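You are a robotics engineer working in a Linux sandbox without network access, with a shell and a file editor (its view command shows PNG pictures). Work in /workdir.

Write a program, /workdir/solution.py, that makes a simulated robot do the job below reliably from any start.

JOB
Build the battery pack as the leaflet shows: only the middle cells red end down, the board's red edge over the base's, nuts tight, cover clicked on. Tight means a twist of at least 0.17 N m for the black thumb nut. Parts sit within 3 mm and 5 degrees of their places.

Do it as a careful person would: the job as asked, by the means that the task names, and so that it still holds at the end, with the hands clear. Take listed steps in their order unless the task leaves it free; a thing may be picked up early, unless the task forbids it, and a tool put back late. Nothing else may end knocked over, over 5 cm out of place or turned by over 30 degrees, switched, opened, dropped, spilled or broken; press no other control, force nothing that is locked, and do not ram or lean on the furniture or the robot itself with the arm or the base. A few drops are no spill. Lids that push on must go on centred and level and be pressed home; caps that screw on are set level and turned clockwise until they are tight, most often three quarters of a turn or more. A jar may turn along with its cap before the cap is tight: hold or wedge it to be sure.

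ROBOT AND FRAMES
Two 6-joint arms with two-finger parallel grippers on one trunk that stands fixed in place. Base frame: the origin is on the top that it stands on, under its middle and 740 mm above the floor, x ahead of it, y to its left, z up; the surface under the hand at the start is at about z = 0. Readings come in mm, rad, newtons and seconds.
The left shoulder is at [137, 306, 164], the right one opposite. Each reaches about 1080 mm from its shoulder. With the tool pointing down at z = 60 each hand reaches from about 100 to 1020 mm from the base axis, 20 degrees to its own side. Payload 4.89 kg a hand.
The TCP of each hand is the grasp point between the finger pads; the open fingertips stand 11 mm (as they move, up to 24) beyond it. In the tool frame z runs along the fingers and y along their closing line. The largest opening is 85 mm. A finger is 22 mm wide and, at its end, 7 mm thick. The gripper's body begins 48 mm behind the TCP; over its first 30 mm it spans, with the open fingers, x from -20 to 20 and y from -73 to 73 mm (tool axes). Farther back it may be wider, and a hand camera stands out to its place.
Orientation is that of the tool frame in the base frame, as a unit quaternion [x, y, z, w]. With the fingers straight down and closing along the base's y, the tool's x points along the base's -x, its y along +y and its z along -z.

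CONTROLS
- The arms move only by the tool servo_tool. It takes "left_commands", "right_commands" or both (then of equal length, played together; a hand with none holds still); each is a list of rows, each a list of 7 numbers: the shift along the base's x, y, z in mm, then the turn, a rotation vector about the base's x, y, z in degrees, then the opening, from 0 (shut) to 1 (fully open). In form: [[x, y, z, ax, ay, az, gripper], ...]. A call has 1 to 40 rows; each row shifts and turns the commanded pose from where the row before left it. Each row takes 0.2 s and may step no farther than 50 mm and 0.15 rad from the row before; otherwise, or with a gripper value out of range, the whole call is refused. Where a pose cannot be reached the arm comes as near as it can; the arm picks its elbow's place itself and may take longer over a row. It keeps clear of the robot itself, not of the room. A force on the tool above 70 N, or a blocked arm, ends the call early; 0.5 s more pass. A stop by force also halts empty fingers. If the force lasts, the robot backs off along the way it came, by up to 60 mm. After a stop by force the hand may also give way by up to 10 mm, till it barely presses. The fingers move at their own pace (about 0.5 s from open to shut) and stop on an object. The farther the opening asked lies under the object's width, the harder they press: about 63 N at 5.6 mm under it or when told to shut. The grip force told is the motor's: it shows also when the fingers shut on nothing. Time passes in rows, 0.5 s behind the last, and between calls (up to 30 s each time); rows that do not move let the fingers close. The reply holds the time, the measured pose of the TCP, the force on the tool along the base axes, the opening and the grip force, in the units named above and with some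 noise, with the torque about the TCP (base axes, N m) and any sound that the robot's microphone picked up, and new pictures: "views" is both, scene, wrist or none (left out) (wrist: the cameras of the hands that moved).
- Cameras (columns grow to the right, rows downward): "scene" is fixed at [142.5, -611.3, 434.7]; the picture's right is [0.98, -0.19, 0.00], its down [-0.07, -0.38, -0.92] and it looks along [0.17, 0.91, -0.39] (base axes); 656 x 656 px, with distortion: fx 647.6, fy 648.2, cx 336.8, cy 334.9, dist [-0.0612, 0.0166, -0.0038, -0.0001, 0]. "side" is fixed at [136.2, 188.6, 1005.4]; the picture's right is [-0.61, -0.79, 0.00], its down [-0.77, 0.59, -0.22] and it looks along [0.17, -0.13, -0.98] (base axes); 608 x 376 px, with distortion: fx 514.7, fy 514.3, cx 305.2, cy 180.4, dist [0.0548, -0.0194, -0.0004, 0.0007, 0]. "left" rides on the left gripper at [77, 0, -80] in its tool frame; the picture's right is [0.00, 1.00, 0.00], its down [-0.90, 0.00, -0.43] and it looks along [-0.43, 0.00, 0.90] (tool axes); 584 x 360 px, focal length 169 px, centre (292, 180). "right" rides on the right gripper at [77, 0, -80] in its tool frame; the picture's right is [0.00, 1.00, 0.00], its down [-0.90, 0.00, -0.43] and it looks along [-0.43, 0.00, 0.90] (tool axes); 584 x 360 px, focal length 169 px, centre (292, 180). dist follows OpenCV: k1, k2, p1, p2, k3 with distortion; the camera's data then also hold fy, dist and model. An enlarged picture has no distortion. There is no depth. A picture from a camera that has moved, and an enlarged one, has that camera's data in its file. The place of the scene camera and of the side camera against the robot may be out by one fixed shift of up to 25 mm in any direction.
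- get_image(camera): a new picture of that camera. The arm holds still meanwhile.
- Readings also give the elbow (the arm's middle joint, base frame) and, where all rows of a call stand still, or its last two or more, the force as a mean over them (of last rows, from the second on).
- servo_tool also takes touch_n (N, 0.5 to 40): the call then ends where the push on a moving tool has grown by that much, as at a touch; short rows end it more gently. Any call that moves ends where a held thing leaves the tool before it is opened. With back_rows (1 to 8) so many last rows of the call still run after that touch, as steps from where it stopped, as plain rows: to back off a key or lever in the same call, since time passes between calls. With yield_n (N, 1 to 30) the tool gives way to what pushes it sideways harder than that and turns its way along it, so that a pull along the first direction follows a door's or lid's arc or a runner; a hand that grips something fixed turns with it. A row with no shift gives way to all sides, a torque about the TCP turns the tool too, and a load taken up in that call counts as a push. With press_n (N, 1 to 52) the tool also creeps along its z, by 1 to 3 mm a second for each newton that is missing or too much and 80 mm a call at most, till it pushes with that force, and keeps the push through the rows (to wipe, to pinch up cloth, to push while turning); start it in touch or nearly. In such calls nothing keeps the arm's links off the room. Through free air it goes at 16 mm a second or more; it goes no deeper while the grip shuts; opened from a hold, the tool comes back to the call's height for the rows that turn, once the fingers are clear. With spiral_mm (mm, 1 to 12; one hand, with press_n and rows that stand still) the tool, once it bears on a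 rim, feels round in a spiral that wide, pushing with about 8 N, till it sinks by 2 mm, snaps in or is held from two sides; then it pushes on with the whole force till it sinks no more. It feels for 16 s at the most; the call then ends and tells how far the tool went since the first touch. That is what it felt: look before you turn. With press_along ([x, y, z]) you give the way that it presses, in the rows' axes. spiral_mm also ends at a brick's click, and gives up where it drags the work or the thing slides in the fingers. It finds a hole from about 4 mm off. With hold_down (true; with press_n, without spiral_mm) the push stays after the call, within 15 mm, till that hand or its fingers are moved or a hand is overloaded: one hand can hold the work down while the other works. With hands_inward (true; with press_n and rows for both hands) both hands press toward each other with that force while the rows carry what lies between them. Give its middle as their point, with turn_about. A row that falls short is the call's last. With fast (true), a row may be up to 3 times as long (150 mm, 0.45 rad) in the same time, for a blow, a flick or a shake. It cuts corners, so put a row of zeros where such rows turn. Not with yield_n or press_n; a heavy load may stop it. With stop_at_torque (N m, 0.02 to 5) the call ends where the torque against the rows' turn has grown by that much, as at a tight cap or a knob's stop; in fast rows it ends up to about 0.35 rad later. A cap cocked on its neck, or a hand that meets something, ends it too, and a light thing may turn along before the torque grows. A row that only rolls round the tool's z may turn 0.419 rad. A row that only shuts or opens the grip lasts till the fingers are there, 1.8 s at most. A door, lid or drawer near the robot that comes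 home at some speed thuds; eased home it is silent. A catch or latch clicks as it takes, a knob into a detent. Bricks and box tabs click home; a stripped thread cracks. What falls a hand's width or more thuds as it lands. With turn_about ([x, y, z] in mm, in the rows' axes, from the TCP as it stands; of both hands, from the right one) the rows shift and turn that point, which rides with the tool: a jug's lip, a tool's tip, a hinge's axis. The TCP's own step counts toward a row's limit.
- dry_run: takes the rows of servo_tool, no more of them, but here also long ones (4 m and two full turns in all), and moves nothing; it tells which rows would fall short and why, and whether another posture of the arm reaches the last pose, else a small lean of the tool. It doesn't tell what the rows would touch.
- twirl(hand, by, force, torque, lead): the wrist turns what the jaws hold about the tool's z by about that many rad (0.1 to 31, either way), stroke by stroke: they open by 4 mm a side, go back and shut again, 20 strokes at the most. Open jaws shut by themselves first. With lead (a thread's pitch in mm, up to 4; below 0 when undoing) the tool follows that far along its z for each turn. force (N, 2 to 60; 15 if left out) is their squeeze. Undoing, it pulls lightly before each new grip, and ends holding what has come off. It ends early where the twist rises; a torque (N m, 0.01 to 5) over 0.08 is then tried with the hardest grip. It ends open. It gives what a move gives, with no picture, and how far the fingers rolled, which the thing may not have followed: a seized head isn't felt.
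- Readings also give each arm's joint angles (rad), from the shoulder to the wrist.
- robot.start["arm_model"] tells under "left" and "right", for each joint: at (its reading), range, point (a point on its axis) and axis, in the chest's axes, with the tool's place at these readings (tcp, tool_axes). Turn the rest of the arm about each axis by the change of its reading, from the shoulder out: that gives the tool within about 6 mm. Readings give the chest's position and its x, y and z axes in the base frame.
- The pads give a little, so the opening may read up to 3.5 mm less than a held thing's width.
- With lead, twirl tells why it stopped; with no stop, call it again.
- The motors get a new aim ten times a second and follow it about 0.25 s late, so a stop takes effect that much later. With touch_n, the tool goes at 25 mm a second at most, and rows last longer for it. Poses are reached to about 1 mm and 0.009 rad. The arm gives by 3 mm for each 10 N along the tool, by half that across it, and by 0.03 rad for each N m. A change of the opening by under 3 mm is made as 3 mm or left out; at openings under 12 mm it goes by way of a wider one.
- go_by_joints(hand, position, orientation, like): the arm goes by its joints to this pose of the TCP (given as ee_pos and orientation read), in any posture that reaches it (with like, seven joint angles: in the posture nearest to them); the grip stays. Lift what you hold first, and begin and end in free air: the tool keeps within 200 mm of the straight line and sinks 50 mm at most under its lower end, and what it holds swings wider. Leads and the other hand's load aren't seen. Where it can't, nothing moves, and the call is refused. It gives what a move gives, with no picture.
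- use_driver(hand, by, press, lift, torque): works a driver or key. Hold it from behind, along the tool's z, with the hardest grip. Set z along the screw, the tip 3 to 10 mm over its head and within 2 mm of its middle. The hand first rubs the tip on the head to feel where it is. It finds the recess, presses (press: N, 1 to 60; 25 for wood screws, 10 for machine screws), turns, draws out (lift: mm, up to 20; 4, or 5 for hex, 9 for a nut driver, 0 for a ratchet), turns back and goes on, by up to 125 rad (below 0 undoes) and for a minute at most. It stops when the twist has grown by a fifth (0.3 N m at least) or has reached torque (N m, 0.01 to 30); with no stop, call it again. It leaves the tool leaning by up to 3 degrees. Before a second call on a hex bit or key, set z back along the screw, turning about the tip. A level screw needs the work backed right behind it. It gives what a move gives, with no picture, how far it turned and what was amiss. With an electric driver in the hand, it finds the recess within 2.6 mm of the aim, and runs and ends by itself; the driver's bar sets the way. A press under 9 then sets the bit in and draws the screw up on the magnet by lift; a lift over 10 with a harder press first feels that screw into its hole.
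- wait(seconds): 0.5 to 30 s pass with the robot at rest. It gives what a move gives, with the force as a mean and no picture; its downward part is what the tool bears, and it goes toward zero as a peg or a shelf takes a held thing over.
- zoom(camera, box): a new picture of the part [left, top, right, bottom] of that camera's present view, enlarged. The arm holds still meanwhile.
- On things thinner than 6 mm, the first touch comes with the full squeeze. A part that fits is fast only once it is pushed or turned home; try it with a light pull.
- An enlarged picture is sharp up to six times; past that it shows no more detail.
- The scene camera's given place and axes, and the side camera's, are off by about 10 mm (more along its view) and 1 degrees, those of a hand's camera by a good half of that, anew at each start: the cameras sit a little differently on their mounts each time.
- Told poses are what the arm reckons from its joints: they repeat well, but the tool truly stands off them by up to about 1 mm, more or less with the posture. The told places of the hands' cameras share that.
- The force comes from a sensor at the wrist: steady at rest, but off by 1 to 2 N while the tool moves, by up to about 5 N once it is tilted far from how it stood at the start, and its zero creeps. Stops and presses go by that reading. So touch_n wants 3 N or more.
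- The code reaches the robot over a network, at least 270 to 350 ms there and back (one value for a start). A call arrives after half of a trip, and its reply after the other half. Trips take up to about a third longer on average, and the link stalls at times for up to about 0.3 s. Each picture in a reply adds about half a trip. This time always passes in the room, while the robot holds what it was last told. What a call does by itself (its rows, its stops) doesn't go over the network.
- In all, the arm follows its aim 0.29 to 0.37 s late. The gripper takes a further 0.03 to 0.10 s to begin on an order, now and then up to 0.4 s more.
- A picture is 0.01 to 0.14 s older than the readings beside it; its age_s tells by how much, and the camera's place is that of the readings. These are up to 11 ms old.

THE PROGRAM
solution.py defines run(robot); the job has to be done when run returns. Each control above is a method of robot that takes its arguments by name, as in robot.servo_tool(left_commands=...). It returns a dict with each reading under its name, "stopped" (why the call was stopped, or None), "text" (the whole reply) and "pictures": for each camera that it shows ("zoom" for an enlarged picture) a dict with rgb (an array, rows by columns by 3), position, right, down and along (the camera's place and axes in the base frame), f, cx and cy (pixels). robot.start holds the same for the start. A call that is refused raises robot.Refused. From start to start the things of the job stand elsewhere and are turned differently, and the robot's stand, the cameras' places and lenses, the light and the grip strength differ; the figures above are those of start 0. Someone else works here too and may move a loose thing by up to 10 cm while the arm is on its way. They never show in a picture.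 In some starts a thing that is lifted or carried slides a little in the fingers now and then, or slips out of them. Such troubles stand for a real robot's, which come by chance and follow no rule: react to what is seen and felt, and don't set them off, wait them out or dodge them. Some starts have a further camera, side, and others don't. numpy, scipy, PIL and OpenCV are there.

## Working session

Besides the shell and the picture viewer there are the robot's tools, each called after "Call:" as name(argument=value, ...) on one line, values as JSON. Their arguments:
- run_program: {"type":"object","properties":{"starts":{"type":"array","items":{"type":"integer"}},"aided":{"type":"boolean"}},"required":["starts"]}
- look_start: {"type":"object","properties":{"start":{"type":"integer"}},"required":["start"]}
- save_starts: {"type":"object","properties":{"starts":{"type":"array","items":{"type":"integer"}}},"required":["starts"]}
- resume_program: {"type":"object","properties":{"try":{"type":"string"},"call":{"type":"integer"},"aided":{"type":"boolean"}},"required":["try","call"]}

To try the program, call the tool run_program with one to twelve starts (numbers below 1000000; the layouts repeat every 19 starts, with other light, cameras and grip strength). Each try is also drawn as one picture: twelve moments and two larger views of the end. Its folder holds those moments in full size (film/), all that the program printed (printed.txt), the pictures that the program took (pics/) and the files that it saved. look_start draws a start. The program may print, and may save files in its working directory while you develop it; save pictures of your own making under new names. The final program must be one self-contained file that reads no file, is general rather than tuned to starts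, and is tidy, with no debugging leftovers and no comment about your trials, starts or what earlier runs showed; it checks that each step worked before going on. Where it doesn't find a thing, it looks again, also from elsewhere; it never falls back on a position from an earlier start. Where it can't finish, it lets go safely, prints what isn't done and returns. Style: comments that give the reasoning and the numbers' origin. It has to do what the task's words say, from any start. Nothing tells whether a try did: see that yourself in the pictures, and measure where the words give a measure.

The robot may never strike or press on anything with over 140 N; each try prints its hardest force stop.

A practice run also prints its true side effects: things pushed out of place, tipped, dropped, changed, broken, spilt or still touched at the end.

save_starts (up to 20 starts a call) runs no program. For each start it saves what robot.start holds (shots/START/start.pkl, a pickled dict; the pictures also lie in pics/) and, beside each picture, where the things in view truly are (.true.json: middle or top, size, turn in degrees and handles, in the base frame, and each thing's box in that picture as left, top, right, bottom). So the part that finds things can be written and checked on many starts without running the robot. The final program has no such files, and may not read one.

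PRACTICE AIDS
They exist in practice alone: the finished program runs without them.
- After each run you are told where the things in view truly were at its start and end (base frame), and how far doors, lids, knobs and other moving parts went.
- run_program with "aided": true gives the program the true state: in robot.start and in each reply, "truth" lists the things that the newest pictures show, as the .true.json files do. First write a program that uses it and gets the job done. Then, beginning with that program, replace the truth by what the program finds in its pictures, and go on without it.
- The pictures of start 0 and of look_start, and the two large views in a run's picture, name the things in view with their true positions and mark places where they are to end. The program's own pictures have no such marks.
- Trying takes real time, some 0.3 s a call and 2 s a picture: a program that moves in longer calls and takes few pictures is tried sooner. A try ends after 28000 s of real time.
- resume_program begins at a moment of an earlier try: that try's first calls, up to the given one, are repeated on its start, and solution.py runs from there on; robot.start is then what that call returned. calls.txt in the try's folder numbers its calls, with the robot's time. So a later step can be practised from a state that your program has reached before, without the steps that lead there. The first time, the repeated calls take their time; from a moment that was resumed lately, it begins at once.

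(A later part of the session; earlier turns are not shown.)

Call:
run_program(starts=[19,20,21,22,23,24,25,26,27,28])

```text
start 19: the program ran to its end; ended at 3 s after 6 calls; force stops 0; side effects: none; picture: runs/037_start19/film.png
truly, at the start (base frame, mm): battery pack base middle [252.0, 118.0, 44.0], turned -84.0 degrees; cell holder middle [342.0, 246.0, 9.0], turned -176.0 degrees; cell holder middle [341.0, 380.0, 9.0], turned 83.0 degrees; teal cell middle [178.0, -38.0, 38.0], turned 82.0 degrees; teal cell middle [184.0, 3.0, 38.0], turned 152.0 degrees; teal cell middle [177.0, -157.0, 32.0], turned -12.0 degrees; teal cell middle [266.0, 12.0, 32.0], turned -156.0 degrees; teal cell middle [217.0, -86.0, 38.0], turned 2.0 degrees; teal cell middle [223.0, -45.0, 38.0], turned 72.0 degrees; blue spacer middle [238.0, 287.0, 15.0], turned 85.0 degrees; blue spacer middle [306.0, -117.0, 15.0], turned 15.0 degrees; green contact board middle [452.0, -39.0, 16.0], turned 176.0 degrees; black thumb nut middle [418.0, 160.0, 8.0], turned 79.0 degrees; black thumb nut middle [478.0, 221.0, 8.0], turned -55.0 degrees; yellow blade fuse middle [346.0, -25.0, 3.0], turned -99.0 degrees; purple balance module middle [145.0, 109.0, 7.0], turned 10.0 degrees
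truly, at the end (base frame, mm): battery pack base middle [252.0, 118.0, 44.0], turned -84.0 degrees; cell holder middle [342.0, 246.0, 9.0], turned -176.0 degrees; cell holder middle [341.0, 380.0, 9.0], turned 83.0 degrees; teal cell middle [178.0, -38.0, 38.0], turned 82.0 degrees; teal cell middle [184.0, 3.0, 38.0], turned 152.0 degrees; teal cell middle [177.0, -157.0, 32.0], turned -12.0 degrees; teal cell middle [266.0, 12.0, 32.0], turned -156.0 degrees; teal cell middle [217.0, -86.0, 38.0], turned 2.0 degrees; teal cell middle [223.0, -45.0, 38.0], turned 72.0 degrees; blue spacer middle [238.0, 287.0, 15.0], turned 85.0 degrees; blue spacer middle [306.0, -117.0, 15.0], turned 15.0 degrees; green contact board middle [452.0, -39.0, 16.0], turned 176.0 degrees; black thumb nut middle [418.0, 160.0, 8.0], turned 79.0 degrees; black thumb nut middle [478.0, 221.0, 8.0], turned -55.0 degrees; yellow blade fuse middle [346.0, -25.0, 3.0], turned -99.0 degrees; purple balance module middle [145.0, 109.0, 7.0], turned 10.0 degrees
left 1.0 [-0.8  -4.36  6.65] [ 0.04  0.02 -0.29]
right 1.0 [ -1.51  -4.48 -14.46] [ 0.22 -0.33  0.29]

start 20: the program ran to its end; ended at 3 s after 6 calls; force stops 0; side effects: none; picture: runs/037_start20/film.png
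truly, at the start (base frame, mm): battery pack base middle [219.0, 77.0, 44.0], turned 6.0 degrees; cell holder middle [170.0, 257.0, 9.0], turned -45.0 degrees; cell holder middle [318.0, 299.0, 9.0], turned 110.0 degrees; teal cell middle [277.0, -103.0, 38.0], turned 95.0 degrees; teal cell middle [274.0, -61.0, 38.0], turned 165.0 degrees; teal cell middle [197.0, -175.0, 32.0], turned -78.0 degrees; teal cell middle [320.0, -57.0, 38.0], turned -55.0 degrees; teal cell middle [326.0, -141.0, 38.0], turned 15.0 degrees; teal cell middle [323.0, -99.0, 38.0], turned 85.0 degrees; blue spacer middle [325.0, 103.0, 15.0], turned 171.0 degrees; blue spacer middle [183.0, -129.0, 15.0], turned -26.0 degrees; green contact board middle [430.0, -98.0, 16.0], turned 147.0 degrees; black thumb nut middle [347.0, 161.0, 8.0], turned 119.0 degrees; black thumb nut middle [406.0, 98.0, 8.0], turned 79.0 degrees; yellow blade fuse middle [478.0, 69.0, 3.0], turned -32.0 degrees; purple balance module middle [457.0, 132.0, 7.0], turned -67.0 degrees
truly, at the end (base frame, mm): battery pack base middle [219.0, 77.0, 44.0], turned 6.0 degrees; cell holder middle [170.0, 257.0, 9.0], turned -45.0 degrees; cell holder middle [318.0, 299.0, 9.0], turned 110.0 degrees; teal cell middle [277.0, -103.0, 38.0], turned 95.0 degrees; teal cell middle [274.0, -61.0, 38.0], turned 165.0 degrees; teal cell middle [197.0, -175.0, 32.0], turned -78.0 degrees; teal cell middle [320.0, -57.0, 38.0], turned -55.0 degrees; teal cell middle [326.0, -141.0, 38.0], turned 15.0 degrees; teal cell middle [323.0, -99.0, 38.0], turned 85.0 degrees; blue spacer middle [325.0, 103.0, 15.0], turned 171.0 degrees; blue spacer middle [183.0, -129.0, 15.0], turned -26.0 degrees; green contact board middle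 [430.0, -98.0, 16.0], turned 147.0 degrees; black thumb nut middle [347.0, 161.0, 8.0], turned 119.0 degrees; black thumb nut middle [406.0, 98.0, 8.0], turned 79.0 degrees; yellow blade fuse middle [478.0, 69.0, 3.0], turned -32.0 degrees; purple balance module middle [457.0, 132.0, 7.0], turned -67.0 degrees
left 1.0 [ 1.42  4.66 10.12] [ 0.19 -0.2  -0.1 ]
right 0.98 [7.32 1.79 7.24] [-0.03 -0.05  0.75]

start 21: the program ran to its end; ended at 3 s after 6 calls; force stops 0; side effects: none; picture: runs/037_start21/film.png
truly, at the start (base frame, mm): battery pack base middle [149.0, 152.0, 44.0], turned 85.0 degrees; cell holder middle [193.0, 298.0, 9.0], turned 179.0 degrees; cell holder middle [321.0, 293.0, 9.0], turned -102.0 degrees; teal cell middle [280.0, -116.0, 38.0], turned 89.0 degrees; teal cell middle [280.0, -74.0, 38.0], turned 159.0 degrees; teal cell middle [91.0, -113.0, 32.0], turned 41.0 degrees; teal cell middle [326.0, -75.0, 38.0], turned -61.0 degrees; teal cell middle [325.0, -159.0, 38.0], turned 9.0 degrees; teal cell middle [326.0, -117.0, 38.0], turned 79.0 degrees; blue spacer middle [280.0, 102.0, 15.0], turned 3.0 degrees; blue spacer middle [191.0, 30.0, 15.0], turned 12.0 degrees; green contact board middle [433.0, -106.0, 21.0], turned -92.0 degrees; black thumb nut middle [320.0, 170.0, 8.0], turned -49.0 degrees; black thumb nut middle [318.0, 80.0, 8.0], turned -168.0 degrees; yellow blade fuse middle [174.0, -80.0, 3.0], turned -103.0 degrees; purple balance module middle [241.0, 85.0, 7.0], turned 94.0 degrees
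truly, at the end (base frame, mm): battery pack base middle [149.0, 152.0, 44.0], turned 85.0 degrees; cell holder middle [193.0, 298.0, 9.0], turned 179.0 degrees; cell holder middle [321.0, 293.0, 9.0], turned -102.0 degrees; teal cell middle [280.0, -116.0, 38.0], turned 89.0 degrees; teal cell middle [280.0, -74.0, 38.0], turned 159.0 degrees; teal cell middle [91.0, -113.0, 32.0], turned 41.0 degrees; teal cell middle [326.0, -75.0, 38.0], turned -61.0 degrees; teal cell middle [325.0, -159.0, 38.0], turned 9.0 degrees; teal cell middle [326.0, -117.0, 38.0], turned 79.0 degrees; blue spacer middle [280.0, 102.0, 15.0], turned 3.0 degrees; blue spacer middle [191.0, 30.0, 15.0], turned 12.0 degrees; green contact board middle [433.0, -106.0, 21.0], turned -92.0 degrees; black thumb nut middle [320.0, 170.0, 8.0], turned -49.0 degrees; black thumb nut middle [318.0, 80.0, 8.0], turned -168.0 degrees; yellow blade fuse middle [174.0, -80.0, 3.0], turned -103.0 degrees; purple balance module middle [241.0, 85.0, 7.0], turned 94.0 degrees
left 1.0 [ 6.45 -3.34 -1.27] [ 0.4   0.4  -0.32]
right 1.0 [-1.22  2.07  4.52] [ 0.12  0.22 -0.23]

start 22: the program ran to its end; ended at 3 s after 6 calls; force stops 0; side effects: none; picture: runs/037_start22/film.png
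truly, at the start (base frame, mm): battery pack base middle [216.0, 13.0, 44.0], turned -179.0 degrees; cell holder middle [118.0, 262.0, 9.0], turned 157.0 degrees; cell holder middle [288.0, 156.0, 9.0], turned -94.0 degrees; teal cell middle [205.0, -138.0, 38.0], turned 102.0 degrees; teal cell middle [196.0, -97.0, 38.0], turned 172.0 degrees; teal cell middle [19.0, -187.0, 32.0], turned -47.0 degrees; teal cell middle [241.0, -87.0, 38.0], turned -48.0 degrees; teal cell middle [258.0, -170.0, 38.0], turned 22.0 degrees; teal cell middle [250.0, -129.0, 38.0], turned 92.0 degrees; blue spacer middle [182.0, 114.0, 15.0], turned -176.0 degrees; blue spacer middle [207.0, 187.0, 15.0], turned 154.0 degrees; green contact board middle [403.0, -172.0, 17.0], turned 0.0 degrees; black thumb nut middle [425.0, 104.0, 8.0], turned 100.0 degrees; black thumb nut middle [316.0, 62.0, 8.0], turned 164.0 degrees; yellow blade fuse middle [318.0, -238.0, 3.0], turned -115.0 degrees; purple balance module middle [108.0, -127.0, 7.0], turned -3.0 degrees
truly, at the end (base frame, mm): battery pack base middle [216.0, 13.0, 44.0], turned -179.0 degrees; cell holder middle [118.0, 262.0, 9.0], turned 157.0 degrees; cell holder middle [288.0, 156.0, 9.0], turned -94.0 degrees; teal cell middle [205.0, -138.0, 38.0], turned 102.0 degrees; teal cell middle [196.0, -97.0, 38.0], turned 172.0 degrees; teal cell middle [19.0, -187.0, 32.0], turned -47.0 degrees; teal cell middle [241.0, -87.0, 38.0], turned -48.0 degrees; teal cell middle [258.0, -170.0, 38.0], turned 22.0 degrees; teal cell middle [250.0, -129.0, 38.0], turned 92.0 degrees; blue spacer middle [182.0, 114.0, 15.0], turned -176.0 degrees; blue spacer middle [207.0, 187.0, 15.0], turned 154.0 degrees; green contact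 board middle [403.0, -172.0, 17.0], turned 0.0 degrees; black thumb nut middle [425.0, 104.0, 8.0], turned 100.0 degrees; black thumb nut middle [316.0, 62.0, 8.0], turned 164.0 degrees; yellow blade fuse middle [318.0, -238.0, 3.0], turned -115.0 degrees; purple balance module middle [108.0, -127.0, 7.0], turned -3.0 degrees
left 1.0 [ 0.94 -3.84  6.53] [ 0.45 -0.31 -0.63]
right 1.0 [-0.8   1.29  7.03] [-0.37 -0.19 -0.74]

start 23: the program ran to its end; ended at 4 s after 6 calls; force stops 0; side effects: none; picture: runs/037_start23/film.png
truly, at the start (base frame, mm): battery pack base middle [291.0, 74.0, 44.0], turned -87.0 degrees; cell holder middle [122.0, 90.0, 9.0], turned 96.0 degrees; cell holder middle [283.0, 260.0, 9.0], turned 80.0 degrees; teal cell middle [281.0, -92.0, 38.0], turned 93.0 degrees; teal cell middle [279.0, -50.0, 38.0], turned 163.0 degrees; teal cell middle [196.0, -230.0, 32.0], turned 163.0 degrees; teal cell middle [325.0, -47.0, 38.0], turned -57.0 degrees; teal cell middle [329.0, -131.0, 38.0], turned 13.0 degrees; teal cell middle [327.0, -89.0, 38.0], turned 83.0 degrees; blue spacer middle [220.0, 55.0, 15.0], turned 84.0 degrees; blue spacer middle [199.0, -89.0, 15.0], turned 175.0 degrees; green contact board middle [413.0, -133.0, 21.0], turned -104.0 degrees; black thumb nut middle [385.0, 80.0, 8.0], turned 109.0 degrees; black thumb nut middle [493.0, 54.0, 8.0], turned -33.0 degrees; yellow blade fuse middle [434.0, 123.0, 3.0], turned -39.0 degrees; purple balance module middle [63.0, -86.0, 7.0], turned -93.0 degrees
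truly, at the end (base frame, mm): battery pack base middle [291.0, 74.0, 44.0], turned -87.0 degrees; cell holder middle [122.0, 90.0, 9.0], turned 96.0 degrees; cell holder middle [283.0, 260.0, 9.0], turned 80.0 degrees; teal cell middle [281.0, -92.0, 38.0], turned 93.0 degrees; teal cell middle [279.0, -50.0, 38.0], turned 163.0 degrees; teal cell middle [196.0, -230.0, 32.0], turned 163.0 degrees; teal cell middle [325.0, -47.0, 38.0], turned -57.0 degrees; teal cell middle [329.0, -131.0, 38.0], turned 13.0 degrees; teal cell middle [327.0, -89.0, 38.0], turned 83.0 degrees; blue spacer middle [220.0, 55.0, 15.0], turned 84.0 degrees; blue spacer middle [199.0, -89.0, 15.0], turned 175.0 degrees; green contact board middle [413.0, -133.0, 21.0], turned -104.0 degrees; black thumb nut middle [385.0, 80.0, 8.0], turned 109.0 degrees; black thumb nut middle [493.0, 54.0, 8.0], turned -33.0 degrees; yellow blade fuse middle [434.0, 123.0, 3.0], turned -39.0 degrees; purple balance module middle [63.0, -86.0, 7.0], turned -93.0 degrees
left 1.0 [-0.26 -0.23 -0.5 ] [ 0.24 -0.41  0.11]
right 1.0 [-0.04  1.63  0.25] [-0.2   0.47  0.02]

start 24: the program ran to its end; ended at 3 s after 6 calls; force stops 0; side effects: none; picture: runs/037_start24/film.png
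truly, at the start (base frame, mm): battery pack base middle [173.0, 218.0, 44.0], turned 46.0 degrees; cell holder middle [233.0, 414.0, 9.0], turned 65.0 degrees; cell holder middle [363.0, 395.0, 9.0], turned -90.0 degrees; teal cell middle [270.0, 50.0, 38.0], turned 90.0 degrees; teal cell middle [270.0, 92.0, 38.0], turned 160.0 degrees; teal cell middle [188.0, 36.0, 32.0], turned 144.0 degrees; teal cell middle [316.0, 92.0, 38.0], turned -60.0 degrees; teal cell middle [316.0, 8.0, 38.0], turned 10.0 degrees; teal cell middle [316.0, 50.0, 38.0], turned 80.0 degrees; blue spacer middle [308.0, 378.0, 15.0], turned 87.0 degrees; blue spacer middle [363.0, -48.0, 15.0], turned 160.0 degrees; green contact board middle [406.0, 67.0, 21.0], turned -78.0 degrees; black thumb nut middle [307.0, 154.0, 8.0], turned -77.0 degrees; black thumb nut middle [368.0, 243.0, 8.0], turned 67.0 degrees; yellow blade fuse middle [492.0, 133.0, 3.0], turned 17.0 degrees; purple balance module middle [132.0, 89.0, 7.0], turned 80.0 degrees
truly, at the end (base frame, mm): battery pack base middle [173.0, 218.0, 44.0], turned 46.0 degrees; cell holder middle [233.0, 414.0, 9.0], turned 65.0 degrees; cell holder middle [363.0, 395.0, 9.0], turned -90.0 degrees; teal cell middle [270.0, 50.0, 38.0], turned 90.0 degrees; teal cell middle [270.0, 92.0, 38.0], turned 160.0 degrees; teal cell middle [188.0, 36.0, 32.0], turned 144.0 degrees; teal cell middle [316.0, 92.0, 38.0], turned -60.0 degrees; teal cell middle [316.0, 8.0, 38.0], turned 10.0 degrees; teal cell middle [316.0, 50.0, 38.0], turned 80.0 degrees; blue spacer middle [308.0, 378.0, 15.0], turned 87.0 degrees; blue spacer middle [363.0, -48.0, 15.0], turned 160.0 degrees; green contact board middle [406.0, 67.0, 21.0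], turned -78.0 degrees; black thumb nut middle [307.0, 154.0, 8.0], turned -77.0 degrees; black thumb nut middle [368.0, 243.0, 8.0], turned 67.0 degrees; yellow blade fuse middle [492.0, 133.0, 3.0], turned 17.0 degrees; purple balance module middle [132.0, 89.0, 7.0], turned 80.0 degrees
left 1.0 [3.76 7.   5.6 ] [-0.34 -0.4   0.39]
right 0.99 [-3.4  -1.77  5.6 ] [ 0.54 -0.11  0.16]

start 25: the program ran to its end; ended at 3 s after 6 calls; force stops 0; side effects: none; picture: runs/037_start25/film.png
truly, at the start (base frame, mm): battery pack base middle [225.0, 55.0, 44.0], turned 2.0 degrees; cell holder middle [248.0, 303.0, 9.0], turned -105.0 degrees; cell holder middle [340.0, 172.0, 9.0], turned -92.0 degrees; teal cell middle [270.0, -100.0, 38.0], turned 90.0 degrees; teal cell middle [270.0, -58.0, 38.0], turned 160.0 degrees; teal cell middle [84.0, -60.0, 32.0], turned -10.0 degrees; teal cell middle [316.0, -58.0, 38.0], turned -60.0 degrees; teal cell middle [316.0, -142.0, 38.0], turned 10.0 degrees; teal cell middle [316.0, -100.0, 38.0], turned 80.0 degrees; blue spacer middle [153.0, 139.0, 15.0], turned -36.0 degrees; blue spacer middle [328.0, 263.0, 15.0], turned 90.0 degrees; green contact board middle [472.0, -135.0, 7.0], turned -87.0 degrees; black thumb nut middle [424.0, 81.0, 8.0], turned -130.0 degrees; black thumb nut middle [480.0, 96.0, 8.0], turned -99.0 degrees; yellow blade fuse middle [365.0, -36.0, 3.0], turned 4.0 degrees; purple balance module middle [471.0, 144.0, 7.0], turned 146.0 degrees
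truly, at the end (base frame, mm): battery pack base middle [225.0, 55.0, 44.0], turned 2.0 degrees; cell holder middle [248.0, 303.0, 9.0], turned -105.0 degrees; cell holder middle [340.0, 172.0, 9.0], turned -92.0 degrees; teal cell middle [270.0, -100.0, 38.0], turned 90.0 degrees; teal cell middle [270.0, -58.0, 38.0], turned 160.0 degrees; teal cell middle [84.0, -60.0, 32.0], turned -10.0 degrees; teal cell middle [316.0, -58.0, 38.0], turned -60.0 degrees; teal cell middle [316.0, -142.0, 38.0], turned 10.0 degrees; teal cell middle [316.0, -100.0, 38.0], turned 80.0 degrees; blue spacer middle [153.0, 139.0, 15.0], turned -36.0 degrees; blue spacer middle [328.0, 263.0, 15.0], turned 90.0 degrees; green contact board middle [472.0, -135.0, 7.0], turned -87.0 degrees; black thumb nut middle [424.0, 81.0, 8.0], turned -130.0 degrees; black thumb nut middle [480.0, 96.0, 8.0], turned -99.0 degrees; yellow blade fuse middle [365.0, -36.0, 3.0], turned 4.0 degrees; purple balance module middle [471.0, 144.0, 7.0], turned 146.0 degrees
left 1.0 [ 4.42 -2.5  -5.79] [-0.4  -0.3   0.04]
right 0.99 [ -2.01   4.15 -16.09] [ 0.08 -0.19 -0.08]

start 26: the program ran to its end; ended at 4 s after 6 calls; force stops 0; side effects: none; picture: runs/037_start26/film.png
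truly, at the start (base frame, mm): battery pack base middle [141.0, 26.0, 44.0], turned -141.0 degrees; cell holder middle [189.0, 277.0, 9.0], turned 175.0 degrees; cell holder middle [277.0, 168.0, 9.0], turned 90.0 degrees; teal cell middle [234.0, -178.0, 38.0], turned 94.0 degrees; teal cell middle [231.0, -136.0, 38.0], turned 164.0 degrees; teal cell middle [237.0, -220.0, 38.0], turned -126.0 degrees; teal cell middle [261.0, -45.0, 32.0], turned 98.0 degrees; teal cell middle [283.0, -216.0, 38.0], turned 14.0 degrees; teal cell middle [280.0, -175.0, 38.0], turned 84.0 degrees; blue spacer middle [123.0, -106.0, 15.0], turned -23.0 degrees; blue spacer middle [268.0, -8.0, 15.0], turned 149.0 degrees; green contact board middle [419.0, -91.0, 14.0], turned 105.0 degrees; black thumb nut middle [339.0, 84.0, 8.0], turned 93.0 degrees; black thumb nut middle [400.0, 97.0, 8.0], turned 175.0 degrees; yellow blade fuse middle [409.0, -265.0, 3.0], turned -101.0 degrees; purple balance module middle [167.0, -214.0, 7.0], turned 88.0 degrees
truly, at the end (base frame, mm): battery pack base middle [141.0, 26.0, 44.0], turned -141.0 degrees; cell holder middle [189.0, 277.0, 9.0], turned 175.0 degrees; cell holder middle [277.0, 168.0, 9.0], turned 90.0 degrees; teal cell middle [234.0, -178.0, 38.0], turned 94.0 degrees; teal cell middle [231.0, -136.0, 38.0], turned 164.0 degrees; teal cell middle [237.0, -220.0, 38.0], turned -126.0 degrees; teal cell middle [261.0, -45.0, 32.0], turned 98.0 degrees; teal cell middle [283.0, -216.0, 38.0], turned 14.0 degrees; teal cell middle [280.0, -175.0, 38.0], turned 84.0 degrees; blue spacer middle [123.0, -106.0, 15.0], turned -23.0 degrees; blue spacer middle [268.0, -8.0, 15.0], turned 149.0 degrees; green contact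 board middle [419.0, -91.0, 14.0], turned 105.0 degrees; black thumb nut middle [339.0, 84.0, 8.0], turned 93.0 degrees; black thumb nut middle [400.0, 97.0, 8.0], turned 175.0 degrees; yellow blade fuse middle [409.0, -265.0, 3.0], turned -101.0 degrees; purple balance module middle [167.0, -214.0, 7.0], turned 88.0 degrees
left 0.99 [-1.66 -0.6   1.36] [ 0.25  0.36 -0.13]
right 1.0 [ 0.83 -1.81  1.61] [ 0.07 -0.    0.46]

start 27: the program ran to its end; ended at 4 s after 6 calls; force stops 0; side effects: none; picture: runs/037_start27/film.png
truly, at the start (base frame, mm): battery pack base middle [205.0, 2.0, 44.0], turned -177.0 degrees; cell holder middle [291.0, 170.0, 9.0], turned -90.0 degrees; cell holder middle [378.0, 113.0, 9.0], turned 98.0 degrees; teal cell middle [270.0, -200.0, 38.0], turned 90.0 degrees; teal cell middle [270.0, -158.0, 38.0], turned 160.0 degrees; teal cell middle [265.0, -290.0, 32.0], turned 160.0 degrees; teal cell middle [334.0, -26.0, 32.0], turned 180.0 degrees; teal cell middle [316.0, -242.0, 38.0], turned 10.0 degrees; teal cell middle [316.0, -200.0, 38.0], turned 80.0 degrees; blue spacer middle [121.0, 139.0, 15.0], turned -143.0 degrees; blue spacer middle [306.0, 52.0, 15.0], turned -99.0 degrees; green contact board middle [426.0, -186.0, 17.0], turned 10.0 degrees; black thumb nut middle [433.0, 15.0, 8.0], turned -111.0 degrees; black thumb nut middle [376.0, -26.0, 8.0], turned 91.0 degrees; yellow blade fuse middle [478.0, -316.0, 3.0], turned 92.0 degrees; purple balance module middle [118.0, -72.0, 7.0], turned 65.0 degrees
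truly, at the end (base frame, mm): battery pack base middle [205.0, 2.0, 44.0], turned -177.0 degrees; cell holder middle [291.0, 170.0, 9.0], turned -90.0 degrees; cell holder middle [378.0, 113.0, 9.0], turned 98.0 degrees; teal cell middle [270.0, -200.0, 38.0], turned 90.0 degrees; teal cell middle [270.0, -158.0, 38.0], turned 160.0 degrees; teal cell middle [265.0, -290.0, 32.0], turned 160.0 degrees; teal cell middle [334.0, -26.0, 32.0], turned 180.0 degrees; teal cell middle [316.0, -242.0, 38.0], turned 10.0 degrees; teal cell middle [316.0, -200.0, 38.0], turned 80.0 degrees; blue spacer middle [121.0, 139.0, 15.0], turned -143.0 degrees; blue spacer middle [306.0, 52.0, 15.0], turned -99.0 degrees; green contact board middle [426.0, -186.0, 17.0], turned 10.0 degrees; black thumb nut middle [433.0, 15.0, 8.0], turned -111.0 degrees; black thumb nut middle [376.0, -26.0, 8.0], turned 91.0 degrees; yellow blade fuse middle [478.0, -316.0, 3.0], turned 92.0 degrees; purple balance module middle [118.0, -72.0, 7.0], turned 65.0 degrees
left 0.99 [-2.66  3.55 -0.86] [ 0.21  0.48 -0.33]
right 1.0 [-0.77  3.67  5.06] [0.13 0.09 0.19]

start 28: the program ran to its end; ended at 4 s after 6 calls; force stops 0; side effects: none; picture: runs/037_start28/film.png
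truly, at the start (base frame, mm): battery pack base middle [216.0, 135.0, 44.0], turned 102.0 degrees; cell holder middle [54.0, 175.0, 9.0], turned 33.0 degrees; cell holder middle [262.0, 313.0, 9.0], turned 75.0 degrees; teal cell middle [293.0, -102.0, 38.0], turned 88.0 degrees; teal cell middle [295.0, -60.0, 38.0], turned 158.0 degrees; teal cell middle [171.0, -190.0, 32.0], turned -11.0 degrees; teal cell middle [341.0, -61.0, 38.0], turned -62.0 degrees; teal cell middle [337.0, -145.0, 38.0], turned 8.0 degrees; teal cell middle [339.0, -103.0, 38.0], turned 78.0 degrees; blue spacer middle [369.0, -206.0, 15.0], turned -177.0 degrees; green contact board middle [433.0, -97.0, 21.0], turned -101.0 degrees; black thumb nut middle [362.0, 202.0, 8.0], turned -72.0 degrees; black thumb nut middle [347.0, 104.0, 8.0], turned 126.0 degrees; orange pack cover middle [439.0, 250.0, 66.0], turned -85.0 degrees; leaflet middle [623.0, 102.0, 133.0], turned -87.0 degrees; leaflet middle [617.0, -495.0, 133.0], turned -90.0 degrees
truly, at the end (base frame, mm): battery pack base middle [216.0, 135.0, 44.0], turned 102.0 degrees; cell holder middle [54.0, 175.0, 9.0], turned 33.0 degrees; cell holder middle [262.0, 313.0, 9.0], turned 75.0 degrees; teal cell middle [293.0, -102.0, 38.0], turned 88.0 degrees; teal cell middle [295.0, -60.0, 38.0], turned 158.0 degrees; teal cell middle [171.0, -190.0, 32.0], turned -11.0 degrees; teal cell middle [341.0, -61.0, 38.0], turned -62.0 degrees; teal cell middle [337.0, -145.0, 38.0], turned 8.0 degrees; teal cell middle [339.0, -103.0, 38.0], turned 78.0 degrees; blue spacer middle [369.0, -206.0, 15.0], turned -177.0 degrees; green contact board middle [433.0, -97.0, 21.0], turned -101.0 degrees; black thumb nut middle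 [362.0, 202.0, 8.0], turned -72.0 degrees; black thumb nut middle [347.0, 104.0, 8.0], turned 126.0 degrees; orange pack cover middle [439.0, 250.0, 66.0], turned -85.0 degrees; leaflet middle [623.0, 102.0, 133.0], turned -87.0 degrees; leaflet middle [617.0, -495.0, 133.0], turned -90.0 degrees
left 0.98 [-4.69 -0.78  5.1 ] [ 0.19  0.12 -0.08]
right 1.0 [0.46 2.92 8.72] [ 0.05  0.53 -0.02]
```

Call:
run_program(starts=[29,30,31,32,33,34,35,36,37])

```text
start 29: the program ran to its end; ended at 3 s after 6 calls; force stops 0; side effects: none; picture: runs/038_start29/film.png
truly, at the start (base frame, mm): battery pack base middle [233.0, 75.0, 44.0], turned -90.0 degrees; cell holder middle [73.0, 256.0, 9.0], turned -3.0 degrees; cell holder middle [216.0, 230.0, 9.0], turned -59.0 degrees; teal cell middle [181.0, -94.0, 38.0], turned 98.0 degrees; teal cell middle [175.0, -52.0, 38.0], turned 168.0 degrees; teal cell middle [285.0, -141.0, 32.0], turned -173.0 degrees; teal cell middle [256.0, -45.0, 32.0], turned 1.0 degrees; teal cell middle [232.0, -129.0, 38.0], turned 18.0 degrees; teal cell middle [227.0, -87.0, 38.0], turned 88.0 degrees; blue spacer middle [138.0, 122.0, 15.0], turned -173.0 degrees; blue spacer middle [366.0, 80.0, 15.0], turned -61.0 degrees; green contact board middle [423.0, -167.0, 7.0], turned -96.0 degrees; black thumb nut middle [321.0, 138.0, 8.0], turned 16.0 degrees; black thumb nut middle [328.0, 203.0, 8.0], turned 172.0 degrees; yellow blade fuse middle [94.0, 63.0, 3.0], turned -142.0 degrees; purple balance module middle [445.0, -67.0, 7.0], turned -28.0 degrees
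truly, at the end (base frame, mm): battery pack base middle [233.0, 75.0, 44.0], turned -90.0 degrees; cell holder middle [73.0, 256.0, 9.0], turned -3.0 degrees; cell holder middle [216.0, 230.0, 9.0], turned -59.0 degrees; teal cell middle [181.0, -94.0, 38.0], turned 98.0 degrees; teal cell middle [175.0, -52.0, 38.0], turned 168.0 degrees; teal cell middle [285.0, -141.0, 32.0], turned -173.0 degrees; teal cell middle [256.0, -45.0, 32.0], turned 1.0 degrees; teal cell middle [232.0, -129.0, 38.0], turned 18.0 degrees; teal cell middle [227.0, -87.0, 38.0], turned 88.0 degrees; blue spacer middle [138.0, 122.0, 15.0], turned -173.0 degrees; blue spacer middle [366.0, 80.0, 15.0], turned -61.0 degrees; green contact board middle [423.0, -167.0, 7.0], turned -96.0 degrees; black thumb nut middle [321.0, 138.0, 8.0], turned 16.0 degrees; black thumb nut middle [328.0, 203.0, 8.0], turned 172.0 degrees; yellow blade fuse middle [94.0, 63.0, 3.0], turned -142.0 degrees; purple balance module middle [445.0, -67.0, 7.0], turned -28.0 degrees
left 0.99 [-5.57  3.13 -9.03] [ 0.2  -0.27  0.49]
right 1.0 [-0.49 -3.45  4.83] [-0.04 -0.01  0.12]

start 30: the program ran to its end; ended at 4 s after 6 calls; force stops 0; side effects: none; picture: runs/038_start30/film.png
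truly, at the start (base frame, mm): battery pack base middle [234.0, 222.0, 44.0], turned -92.0 degrees; cell holder middle [46.0, 235.0, 9.0], turned 175.0 degrees; cell holder middle [296.0, 422.0, 9.0], turned -74.0 degrees; teal cell middle [220.0, 50.0, 38.0], turned 90.0 degrees; teal cell middle [220.0, 92.0, 38.0], turned 160.0 degrees; teal cell middle [125.0, -8.0, 32.0], turned -147.0 degrees; teal cell middle [397.0, 230.0, 32.0], turned 50.0 degrees; teal cell middle [266.0, 8.0, 38.0], turned 10.0 degrees; teal cell middle [266.0, 50.0, 38.0], turned 80.0 degrees; blue spacer middle [353.0, 229.0, 15.0], turned 5.0 degrees; blue spacer middle [151.0, 210.0, 15.0], turned -94.0 degrees; green contact board middle [378.0, -14.0, 18.0], turned 166.0 degrees; black thumb nut middle [345.0, 279.0, 8.0], turned 151.0 degrees; black thumb nut middle [447.0, 273.0, 8.0], turned -112.0 degrees; yellow blade fuse middle [418.0, 100.0, 3.0], turned 34.0 degrees; purple balance module middle [69.0, 122.0, 7.0], turned 162.0 degrees
truly, at the end (base frame, mm): battery pack base middle [234.0, 222.0, 44.0], turned -92.0 degrees; cell holder middle [46.0, 235.0, 9.0], turned 175.0 degrees; cell holder middle [296.0, 422.0, 9.0], turned -74.0 degrees; teal cell middle [220.0, 50.0, 38.0], turned 90.0 degrees; teal cell middle [220.0, 92.0, 38.0], turned 160.0 degrees; teal cell middle [125.0, -8.0, 32.0], turned -147.0 degrees; teal cell middle [397.0, 230.0, 32.0], turned 50.0 degrees; teal cell middle [266.0, 8.0, 38.0], turned 10.0 degrees; teal cell middle [266.0, 50.0, 38.0], turned 80.0 degrees; blue spacer middle [353.0, 229.0, 15.0], turned 5.0 degrees; blue spacer middle [151.0, 210.0, 15.0], turned -94.0 degrees; green contact board middle [378.0, -14.0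, 18.0], turned 166.0 degrees; black thumb nut middle [345.0, 279.0, 8.0], turned 151.0 degrees; black thumb nut middle [447.0, 273.0, 8.0], turned -112.0 degrees; yellow blade fuse middle [418.0, 100.0, 3.0], turned 34.0 degrees; purple balance module middle [69.0, 122.0, 7.0], turned 162.0 degrees
left 1.0 [ 1.36 -1.99  6.83] [-0.22  0.64  0.65]
right 0.99 [-2.33  3.87  3.73] [ 0.37 -0.49 -0.24]

start 31: the program ran to its end; ended at 3 s after 6 calls; force stops 0; side effects: none; picture: runs/038_start31/film.png
truly, at the start (base frame, mm): battery pack base middle [232.0, 101.0, 44.0], turned 89.0 degrees; cell holder middle [71.0, 200.0, 9.0], turned 112.0 degrees; cell holder middle [235.0, 303.0, 9.0], turned -90.0 degrees; teal cell middle [220.0, -50.0, 38.0], turned 90.0 degrees; teal cell middle [220.0, -8.0, 38.0], turned 160.0 degrees; teal cell middle [78.0, -2.0, 32.0], turned -146.0 degrees; teal cell middle [266.0, -8.0, 38.0], turned -60.0 degrees; teal cell middle [266.0, -92.0, 38.0], turned 10.0 degrees; teal cell middle [266.0, -50.0, 38.0], turned 80.0 degrees; blue spacer middle [156.0, 150.0, 15.0], turned -57.0 degrees; blue spacer middle [141.0, 29.0, 15.0], turned 53.0 degrees; green contact board middle [400.0, -4.0, 17.0], turned -1.0 degrees; black thumb nut middle [427.0, 82.0, 8.0], turned 103.0 degrees; black thumb nut middle [311.0, 175.0, 8.0], turned 41.0 degrees; yellow blade fuse middle [330.0, 245.0, 3.0], turned -87.0 degrees; purple balance module middle [371.0, -146.0, 7.0], turned 106.0 degrees
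truly, at the end (base frame, mm): battery pack base middle [232.0, 101.0, 44.0], turned 89.0 degrees; cell holder middle [71.0, 200.0, 9.0], turned 112.0 degrees; cell holder middle [235.0, 303.0, 9.0], turned -90.0 degrees; teal cell middle [220.0, -50.0, 38.0], turned 90.0 degrees; teal cell middle [220.0, -8.0, 38.0], turned 160.0 degrees; teal cell middle [78.0, -2.0, 32.0], turned -146.0 degrees; teal cell middle [266.0, -8.0, 38.0], turned -60.0 degrees; teal cell middle [266.0, -92.0, 38.0], turned 10.0 degrees; teal cell middle [266.0, -50.0, 38.0], turned 80.0 degrees; blue spacer middle [156.0, 150.0, 15.0], turned -57.0 degrees; blue spacer middle [141.0, 29.0, 15.0], turned 53.0 degrees; green contact board middle [400.0, -4.0, 17.0], turned -1.0 degrees; black thumb nut middle [427.0, 82.0, 8.0], turned 103.0 degrees; black thumb nut middle [311.0, 175.0, 8.0], turned 41.0 degrees; yellow blade fuse middle [330.0, 245.0, 3.0], turned -87.0 degrees; purple balance module middle [371.0, -146.0, 7.0], turned 106.0 degrees
left 1.0 [ 2.05  0.04 -2.26] [0.53 0.05 0.13]
right 1.0 [  5.17  -1.   -14.75] [0.13 0.19 0.6 ]

start 32: the program ran to its end; ended at 3 s after 6 calls; force stops 0; side effects: none; picture: runs/038_start32/film.png
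truly, at the start (base frame, mm): battery pack base middle [218.0, 52.0, 44.0], turned -3.0 degrees; cell holder middle [175.0, 196.0, 9.0], turned 112.0 degrees; cell holder middle [315.0, 253.0, 9.0], turned -116.0 degrees; teal cell middle [267.0, -183.0, 38.0], turned 83.0 degrees; teal cell middle [272.0, -141.0, 38.0], turned 153.0 degrees; teal cell middle [125.0, -89.0, 32.0], turned 151.0 degrees; teal cell middle [361.0, -86.0, 32.0], turned -78.0 degrees; teal cell middle [307.0, -230.0, 38.0], turned 3.0 degrees; teal cell middle [313.0, -189.0, 38.0], turned 73.0 degrees; blue spacer middle [251.0, -90.0, 15.0], turned -166.0 degrees; blue spacer middle [288.0, -59.0, 15.0], turned -81.0 degrees; green contact board middle [451.0, -189.0, 17.0], turned -149.0 degrees; black thumb nut middle [444.0, 107.0, 8.0], turned 85.0 degrees; black thumb nut middle [425.0, 16.0, 8.0], turned -158.0 degrees; yellow blade fuse middle [414.0, -89.0, 3.0], turned 146.0 degrees; purple balance module middle [314.0, 139.0, 7.0], turned -117.0 degrees
truly, at the end (base frame, mm): battery pack base middle [218.0, 52.0, 44.0], turned -3.0 degrees; cell holder middle [175.0, 196.0, 9.0], turned 112.0 degrees; cell holder middle [315.0, 253.0, 9.0], turned -116.0 degrees; teal cell middle [267.0, -183.0, 38.0], turned 83.0 degrees; teal cell middle [272.0, -141.0, 38.0], turned 153.0 degrees; teal cell middle [125.0, -89.0, 32.0], turned 151.0 degrees; teal cell middle [361.0, -86.0, 32.0], turned -78.0 degrees; teal cell middle [307.0, -230.0, 38.0], turned 3.0 degrees; teal cell middle [313.0, -189.0, 38.0], turned 73.0 degrees; blue spacer middle [251.0, -90.0, 15.0], turned -166.0 degrees; blue spacer middle [288.0, -59.0, 15.0], turned -81.0 degrees; green contact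 board middle [451.0, -189.0, 17.0], turned -149.0 degrees; black thumb nut middle [444.0, 107.0, 8.0], turned 85.0 degrees; black thumb nut middle [425.0, 16.0, 8.0], turned -158.0 degrees; yellow blade fuse middle [414.0, -89.0, 3.0], turned 146.0 degrees; purple balance module middle [314.0, 139.0, 7.0], turned -117.0 degrees
left 0.96 [-0.59 -4.68 11.09] [ 0.63 -0.39 -0.59]
right 1.0 [-3.94 -2.27  2.47] [-0.43 -0.19  0.53]

start 33: the program ran to its end; ended at 3 s after 6 calls; force stops 0; side effects: none; picture: runs/038_start33/film.png
truly, at the start (base frame, mm): battery pack base middle [246.0, -31.0, 44.0], turned -178.0 degrees; cell holder middle [143.0, 89.0, 9.0], turned -53.0 degrees; cell holder middle [290.0, 121.0, 9.0], turned -138.0 degrees; teal cell middle [266.0, -209.0, 38.0], turned 102.0 degrees; teal cell middle [258.0, -168.0, 38.0], turned 172.0 degrees; teal cell middle [133.0, -185.0, 32.0], turned 91.0 degrees; teal cell middle [303.0, -158.0, 38.0], turned -48.0 degrees; teal cell middle [320.0, -240.0, 38.0], turned 22.0 degrees; teal cell middle [312.0, -199.0, 38.0], turned 92.0 degrees; blue spacer middle [178.0, -190.0, 15.0], turned 104.0 degrees; blue spacer middle [348.0, -10.0, 15.0], turned 38.0 degrees; green contact board middle [405.0, -231.0, 21.0], turned -80.0 degrees; black thumb nut middle [404.0, 292.0, 8.0], turned -169.0 degrees; black thumb nut middle [390.0, 137.0, 8.0], turned -119.0 degrees; yellow blade fuse middle [484.0, -170.0, 3.0], turned -73.0 degrees; purple balance module middle [151.0, -311.0, 7.0], turned -163.0 degrees
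truly, at the end (base frame, mm): battery pack base middle [246.0, -31.0, 44.0], turned -178.0 degrees; cell holder middle [143.0, 89.0, 9.0], turned -53.0 degrees; cell holder middle [290.0, 121.0, 9.0], turned -138.0 degrees; teal cell middle [266.0, -209.0, 38.0], turned 102.0 degrees; teal cell middle [258.0, -168.0, 38.0], turned 172.0 degrees; teal cell middle [133.0, -185.0, 32.0], turned 91.0 degrees; teal cell middle [303.0, -158.0, 38.0], turned -48.0 degrees; teal cell middle [320.0, -240.0, 38.0], turned 22.0 degrees; teal cell middle [312.0, -199.0, 38.0], turned 92.0 degrees; blue spacer middle [178.0, -190.0, 15.0], turned 104.0 degrees; blue spacer middle [348.0, -10.0, 15.0], turned 38.0 degrees; green contact board middle [405.0, -231.0, 21.0], turned -80.0 degrees; black thumb nut middle [404.0, 292.0, 8.0], turned -169.0 degrees; black thumb nut middle [390.0, 137.0, 8.0], turned -119.0 degrees; yellow blade fuse middle [484.0, -170.0, 3.0], turned -73.0 degrees; purple balance module middle [151.0, -311.0, 7.0], turned -163.0 degrees
left 0.98 [ 4.22 -1.    3.29] [ 0.44 -0.03  0.25]
right 1.0 [-0.39 -1.2   6.69] [ 0.62 -0.22 -0.47]

start 34: the program ran to its end; ended at 4 s after 6 calls; force stops 0; side effects: none; picture: runs/038_start34/film.png
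truly, at the start (base frame, mm): battery pack base middle [182.0, 118.0, 44.0], turned -145.0 degrees; cell holder middle [177.0, 284.0, 9.0], turned -29.0 degrees; cell holder middle [328.0, 166.0, 9.0], turned -113.0 degrees; teal cell middle [280.0, -97.0, 38.0], turned 102.0 degrees; teal cell middle [271.0, -56.0, 38.0], turned 172.0 degrees; teal cell middle [111.0, -61.0, 32.0], turned -149.0 degrees; teal cell middle [316.0, -46.0, 38.0], turned -48.0 degrees; teal cell middle [334.0, -128.0, 38.0], turned 22.0 degrees; teal cell middle [325.0, -87.0, 38.0], turned 92.0 degrees; blue spacer middle [406.0, 132.0, 15.0], turned 113.0 degrees; blue spacer middle [215.0, -182.0, 15.0], turned -100.0 degrees; green contact board middle [430.0, -153.0, 20.0], turned 75.0 degrees; black thumb nut middle [450.0, 153.0, 8.0], turned -126.0 degrees; black thumb nut middle [426.0, 69.0, 8.0], turned 71.0 degrees; yellow blade fuse middle [162.0, -28.0, 3.0], turned -19.0 degrees; purple balance module middle [327.0, -199.0, 7.0], turned 101.0 degrees
truly, at the end (base frame, mm): battery pack base middle [182.0, 118.0, 44.0], turned -145.0 degrees; cell holder middle [177.0, 284.0, 9.0], turned -29.0 degrees; cell holder middle [328.0, 166.0, 9.0], turned -113.0 degrees; teal cell middle [280.0, -97.0, 38.0], turned 102.0 degrees; teal cell middle [271.0, -56.0, 38.0], turned 172.0 degrees; teal cell middle [111.0, -61.0, 32.0], turned -149.0 degrees; teal cell middle [316.0, -46.0, 38.0], turned -48.0 degrees; teal cell middle [334.0, -128.0, 38.0], turned 22.0 degrees; teal cell middle [325.0, -87.0, 38.0], turned 92.0 degrees; blue spacer middle [406.0, 132.0, 15.0], turned 113.0 degrees; blue spacer middle [215.0, -182.0, 15.0], turned -100.0 degrees; green contact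 board middle [430.0, -153.0, 20.0], turned 75.0 degrees; black thumb nut middle [450.0, 153.0, 8.0], turned -126.0 degrees; black thumb nut middle [426.0, 69.0, 8.0], turned 71.0 degrees; yellow blade fuse middle [162.0, -28.0, 3.0], turned -19.0 degrees; purple balance module middle [327.0, -199.0, 7.0], turned 101.0 degrees
left 1.0 [-1.37 -0.1  10.15] [ 0.48 -0.42 -0.08]
right 1.0 [-1.62  2.13  5.2 ] [ 0.39 -0.04 -0.76]

start 35: the program ran to its end; ended at 4 s after 6 calls; force stops 0; side effects: none; picture: runs/038_start35/film.png
truly, at the start (base frame, mm): battery pack base middle [267.0, 67.0, 44.0], turned -92.0 degrees; cell holder middle [257.0, 257.0, 9.0], turned 126.0 degrees; cell holder middle [363.0, 245.0, 9.0], turned -90.0 degrees; teal cell middle [294.0, -112.0, 38.0], turned 73.0 degrees; teal cell middle [306.0, -72.0, 38.0], turned 143.0 degrees; teal cell middle [192.0, -102.0, 32.0], turned -65.0 degrees; teal cell middle [350.0, -86.0, 38.0], turned -77.0 degrees; teal cell middle [326.0, -166.0, 38.0], turned -7.0 degrees; teal cell middle [338.0, -126.0, 38.0], turned 63.0 degrees; blue spacer middle [161.0, 22.0, 15.0], turned 108.0 degrees; blue spacer middle [382.0, 62.0, 15.0], turned 17.0 degrees; green contact board middle [479.0, -140.0, 7.0], turned 78.0 degrees; black thumb nut middle [422.0, 128.0, 8.0], turned 41.0 degrees; black thumb nut middle [490.0, 128.0, 8.0], turned -46.0 degrees; yellow blade fuse middle [470.0, 68.0, 3.0], turned 124.0 degrees; purple balance module middle [160.0, 102.0, 7.0], turned 101.0 degrees
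truly, at the end (base frame, mm): battery pack base middle [267.0, 67.0, 44.0], turned -92.0 degrees; cell holder middle [257.0, 257.0, 9.0], turned 126.0 degrees; cell holder middle [363.0, 245.0, 9.0], turned -90.0 degrees; teal cell middle [294.0, -112.0, 38.0], turned 73.0 degrees; teal cell middle [306.0, -72.0, 38.0], turned 143.0 degrees; teal cell middle [192.0, -102.0, 32.0], turned -65.0 degrees; teal cell middle [350.0, -86.0, 38.0], turned -77.0 degrees; teal cell middle [326.0, -166.0, 38.0], turned -7.0 degrees; teal cell middle [338.0, -126.0, 38.0], turned 63.0 degrees; blue spacer middle [161.0, 22.0, 15.0], turned 108.0 degrees; blue spacer middle [382.0, 62.0, 15.0], turned 17.0 degrees; green contact board middle [479.0, -140.0, 7.0], turned 78.0 degrees; black thumb nut middle [422.0, 128.0, 8.0], turned 41.0 degrees; black thumb nut middle [490.0, 128.0, 8.0], turned -46.0 degrees; yellow blade fuse middle [470.0, 68.0, 3.0], turned 124.0 degrees; purple balance module middle [160.0, 102.0, 7.0], turned 101.0 degrees
left 1.0 [-1.37  4.2  -7.35] [ 0.47  0.12 -0.36]
right 1.0 [ 4.32 -3.81 14.9 ] [-0.23  0.22  0.58]

start 36: the program ran to its end; ended at 3 s after 6 calls; force stops 0; side effects: none; picture: runs/038_start36/film.png
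truly, at the start (base frame, mm): battery pack base middle [232.0, 46.0, 44.0], turned 33.0 degrees; cell holder middle [186.0, 283.0, 9.0], turned 99.0 degrees; cell holder middle [345.0, 257.0, 9.0], turned -84.0 degrees; teal cell middle [299.0, -139.0, 38.0], turned 97.0 degrees; teal cell middle [294.0, -98.0, 38.0], turned 167.0 degrees; teal cell middle [339.0, -92.0, 38.0], turned -53.0 degrees; teal cell middle [350.0, -175.0, 38.0], turned 17.0 degrees; teal cell middle [345.0, -134.0, 38.0], turned 87.0 degrees; blue spacer middle [241.0, -97.0, 15.0], turned -175.0 degrees; blue spacer middle [477.0, 64.0, 15.0], turned -26.0 degrees; green contact board middle [466.0, -130.0, 14.0], turned 73.0 degrees; black thumb nut middle [367.0, 76.0, 8.0], turned 102.0 degrees; black thumb nut middle [434.0, 87.0, 8.0], turned 72.0 degrees; yellow blade fuse middle [255.0, 183.0, 3.0], turned 106.0 degrees; purple balance module middle [185.0, -174.0, 7.0], turned 88.0 degrees; orange pack cover middle [481.0, 261.0, 66.0], turned -87.0 degrees
truly, at the end (base frame, mm): battery pack base middle [232.0, 46.0, 44.0], turned 33.0 degrees; cell holder middle [186.0, 283.0, 9.0], turned 99.0 degrees; cell holder middle [345.0, 257.0, 9.0], turned -84.0 degrees; teal cell middle [299.0, -139.0, 38.0], turned 97.0 degrees; teal cell middle [294.0, -98.0, 38.0], turned 167.0 degrees; teal cell middle [339.0, -92.0, 38.0], turned -53.0 degrees; teal cell middle [350.0, -175.0, 38.0], turned 17.0 degrees; teal cell middle [345.0, -134.0, 38.0], turned 87.0 degrees; blue spacer middle [241.0, -97.0, 15.0], turned -175.0 degrees; blue spacer middle [477.0, 64.0, 15.0], turned -26.0 degrees; green contact board middle [466.0, -130.0, 14.0], turned 73.0 degrees; black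 thumb nut middle [367.0, 76.0, 8.0], turned 102.0 degrees; black thumb nut middle [434.0, 87.0, 8.0], turned 72.0 degrees; yellow blade fuse middle [255.0, 183.0, 3.0], turned 106.0 degrees; purple balance module middle [185.0, -174.0, 7.0], turned 88.0 degrees; orange pack cover middle [481.0, 261.0, 66.0], turned -87.0 degrees
left 0.99 [-7.83  3.1   9.73] [ 0.02 -0.24  0.48]
right 1.0 [ 0.1  -2.86 -5.06] [0.03 0.3  0.69]

start 37: the program ran to its end; ended at 4 s after 6 calls; force stops 0; side effects: none; picture: runs/038_start37/film.png
truly, at the start (base frame, mm): battery pack base middle [285.0, 58.0, 44.0], turned -80.0 degrees; cell holder middle [338.0, 217.0, 9.0], turned -33.0 degrees; cell holder middle [151.0, 56.0, 9.0], turned -56.0 degrees; teal cell middle [275.0, -122.0, 38.0], turned 99.0 degrees; teal cell middle [269.0, -81.0, 38.0], turned 169.0 degrees; teal cell middle [134.0, -78.0, 32.0], turned 64.0 degrees; teal cell middle [314.0, -73.0, 38.0], turned -51.0 degrees; teal cell middle [327.0, -156.0, 38.0], turned 19.0 degrees; teal cell middle [321.0, -115.0, 38.0], turned 89.0 degrees; blue spacer middle [182.0, 170.0, 15.0], turned -18.0 degrees; blue spacer middle [442.0, -220.0, 15.0], turned 170.0 degrees; green contact board middle [439.0, -69.0, 19.0], turned -20.0 degrees; black thumb nut middle [456.0, 126.0, 8.0], turned 77.0 degrees; black thumb nut middle [497.0, 41.0, 8.0], turned -49.0 degrees; yellow blade fuse middle [56.0, -99.0, 3.0], turned -15.0 degrees; purple balance module middle [400.0, -183.0, 7.0], turned -148.0 degrees
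truly, at the end (base frame, mm): battery pack base middle [285.0, 58.0, 44.0], turned -80.0 degrees; cell holder middle [338.0, 217.0, 9.0], turned -33.0 degrees; cell holder middle [151.0, 56.0, 9.0], turned -56.0 degrees; teal cell middle [275.0, -122.0, 38.0], turned 99.0 degrees; teal cell middle [269.0, -81.0, 38.0], turned 169.0 degrees; teal cell middle [134.0, -78.0, 32.0], turned 64.0 degrees; teal cell middle [314.0, -73.0, 38.0], turned -51.0 degrees; teal cell middle [327.0, -156.0, 38.0], turned 19.0 degrees; teal cell middle [321.0, -115.0, 38.0], turned 89.0 degrees; blue spacer middle [182.0, 170.0, 15.0], turned -18.0 degrees; blue spacer middle [442.0, -220.0, 15.0], turned 170.0 degrees; green contact board middle [439.0, -69.0, 19.0], turned -20.0 degrees; black thumb nut middle [456.0, 126.0, 8.0], turned 77.0 degrees; black thumb nut middle [497.0, 41.0, 8.0], turned -49.0 degrees; yellow blade fuse middle [56.0, -99.0, 3.0], turned -15.0 degrees; purple balance module middle [400.0, -183.0, 7.0], turned -148.0 degrees
left 1.0 [-0.56 -1.09 -5.74] [ 0.42  0.54 -0.15]
right 0.99 [ 2.07  2.39 -1.14] [-0.11  0.31 -0.28]
```

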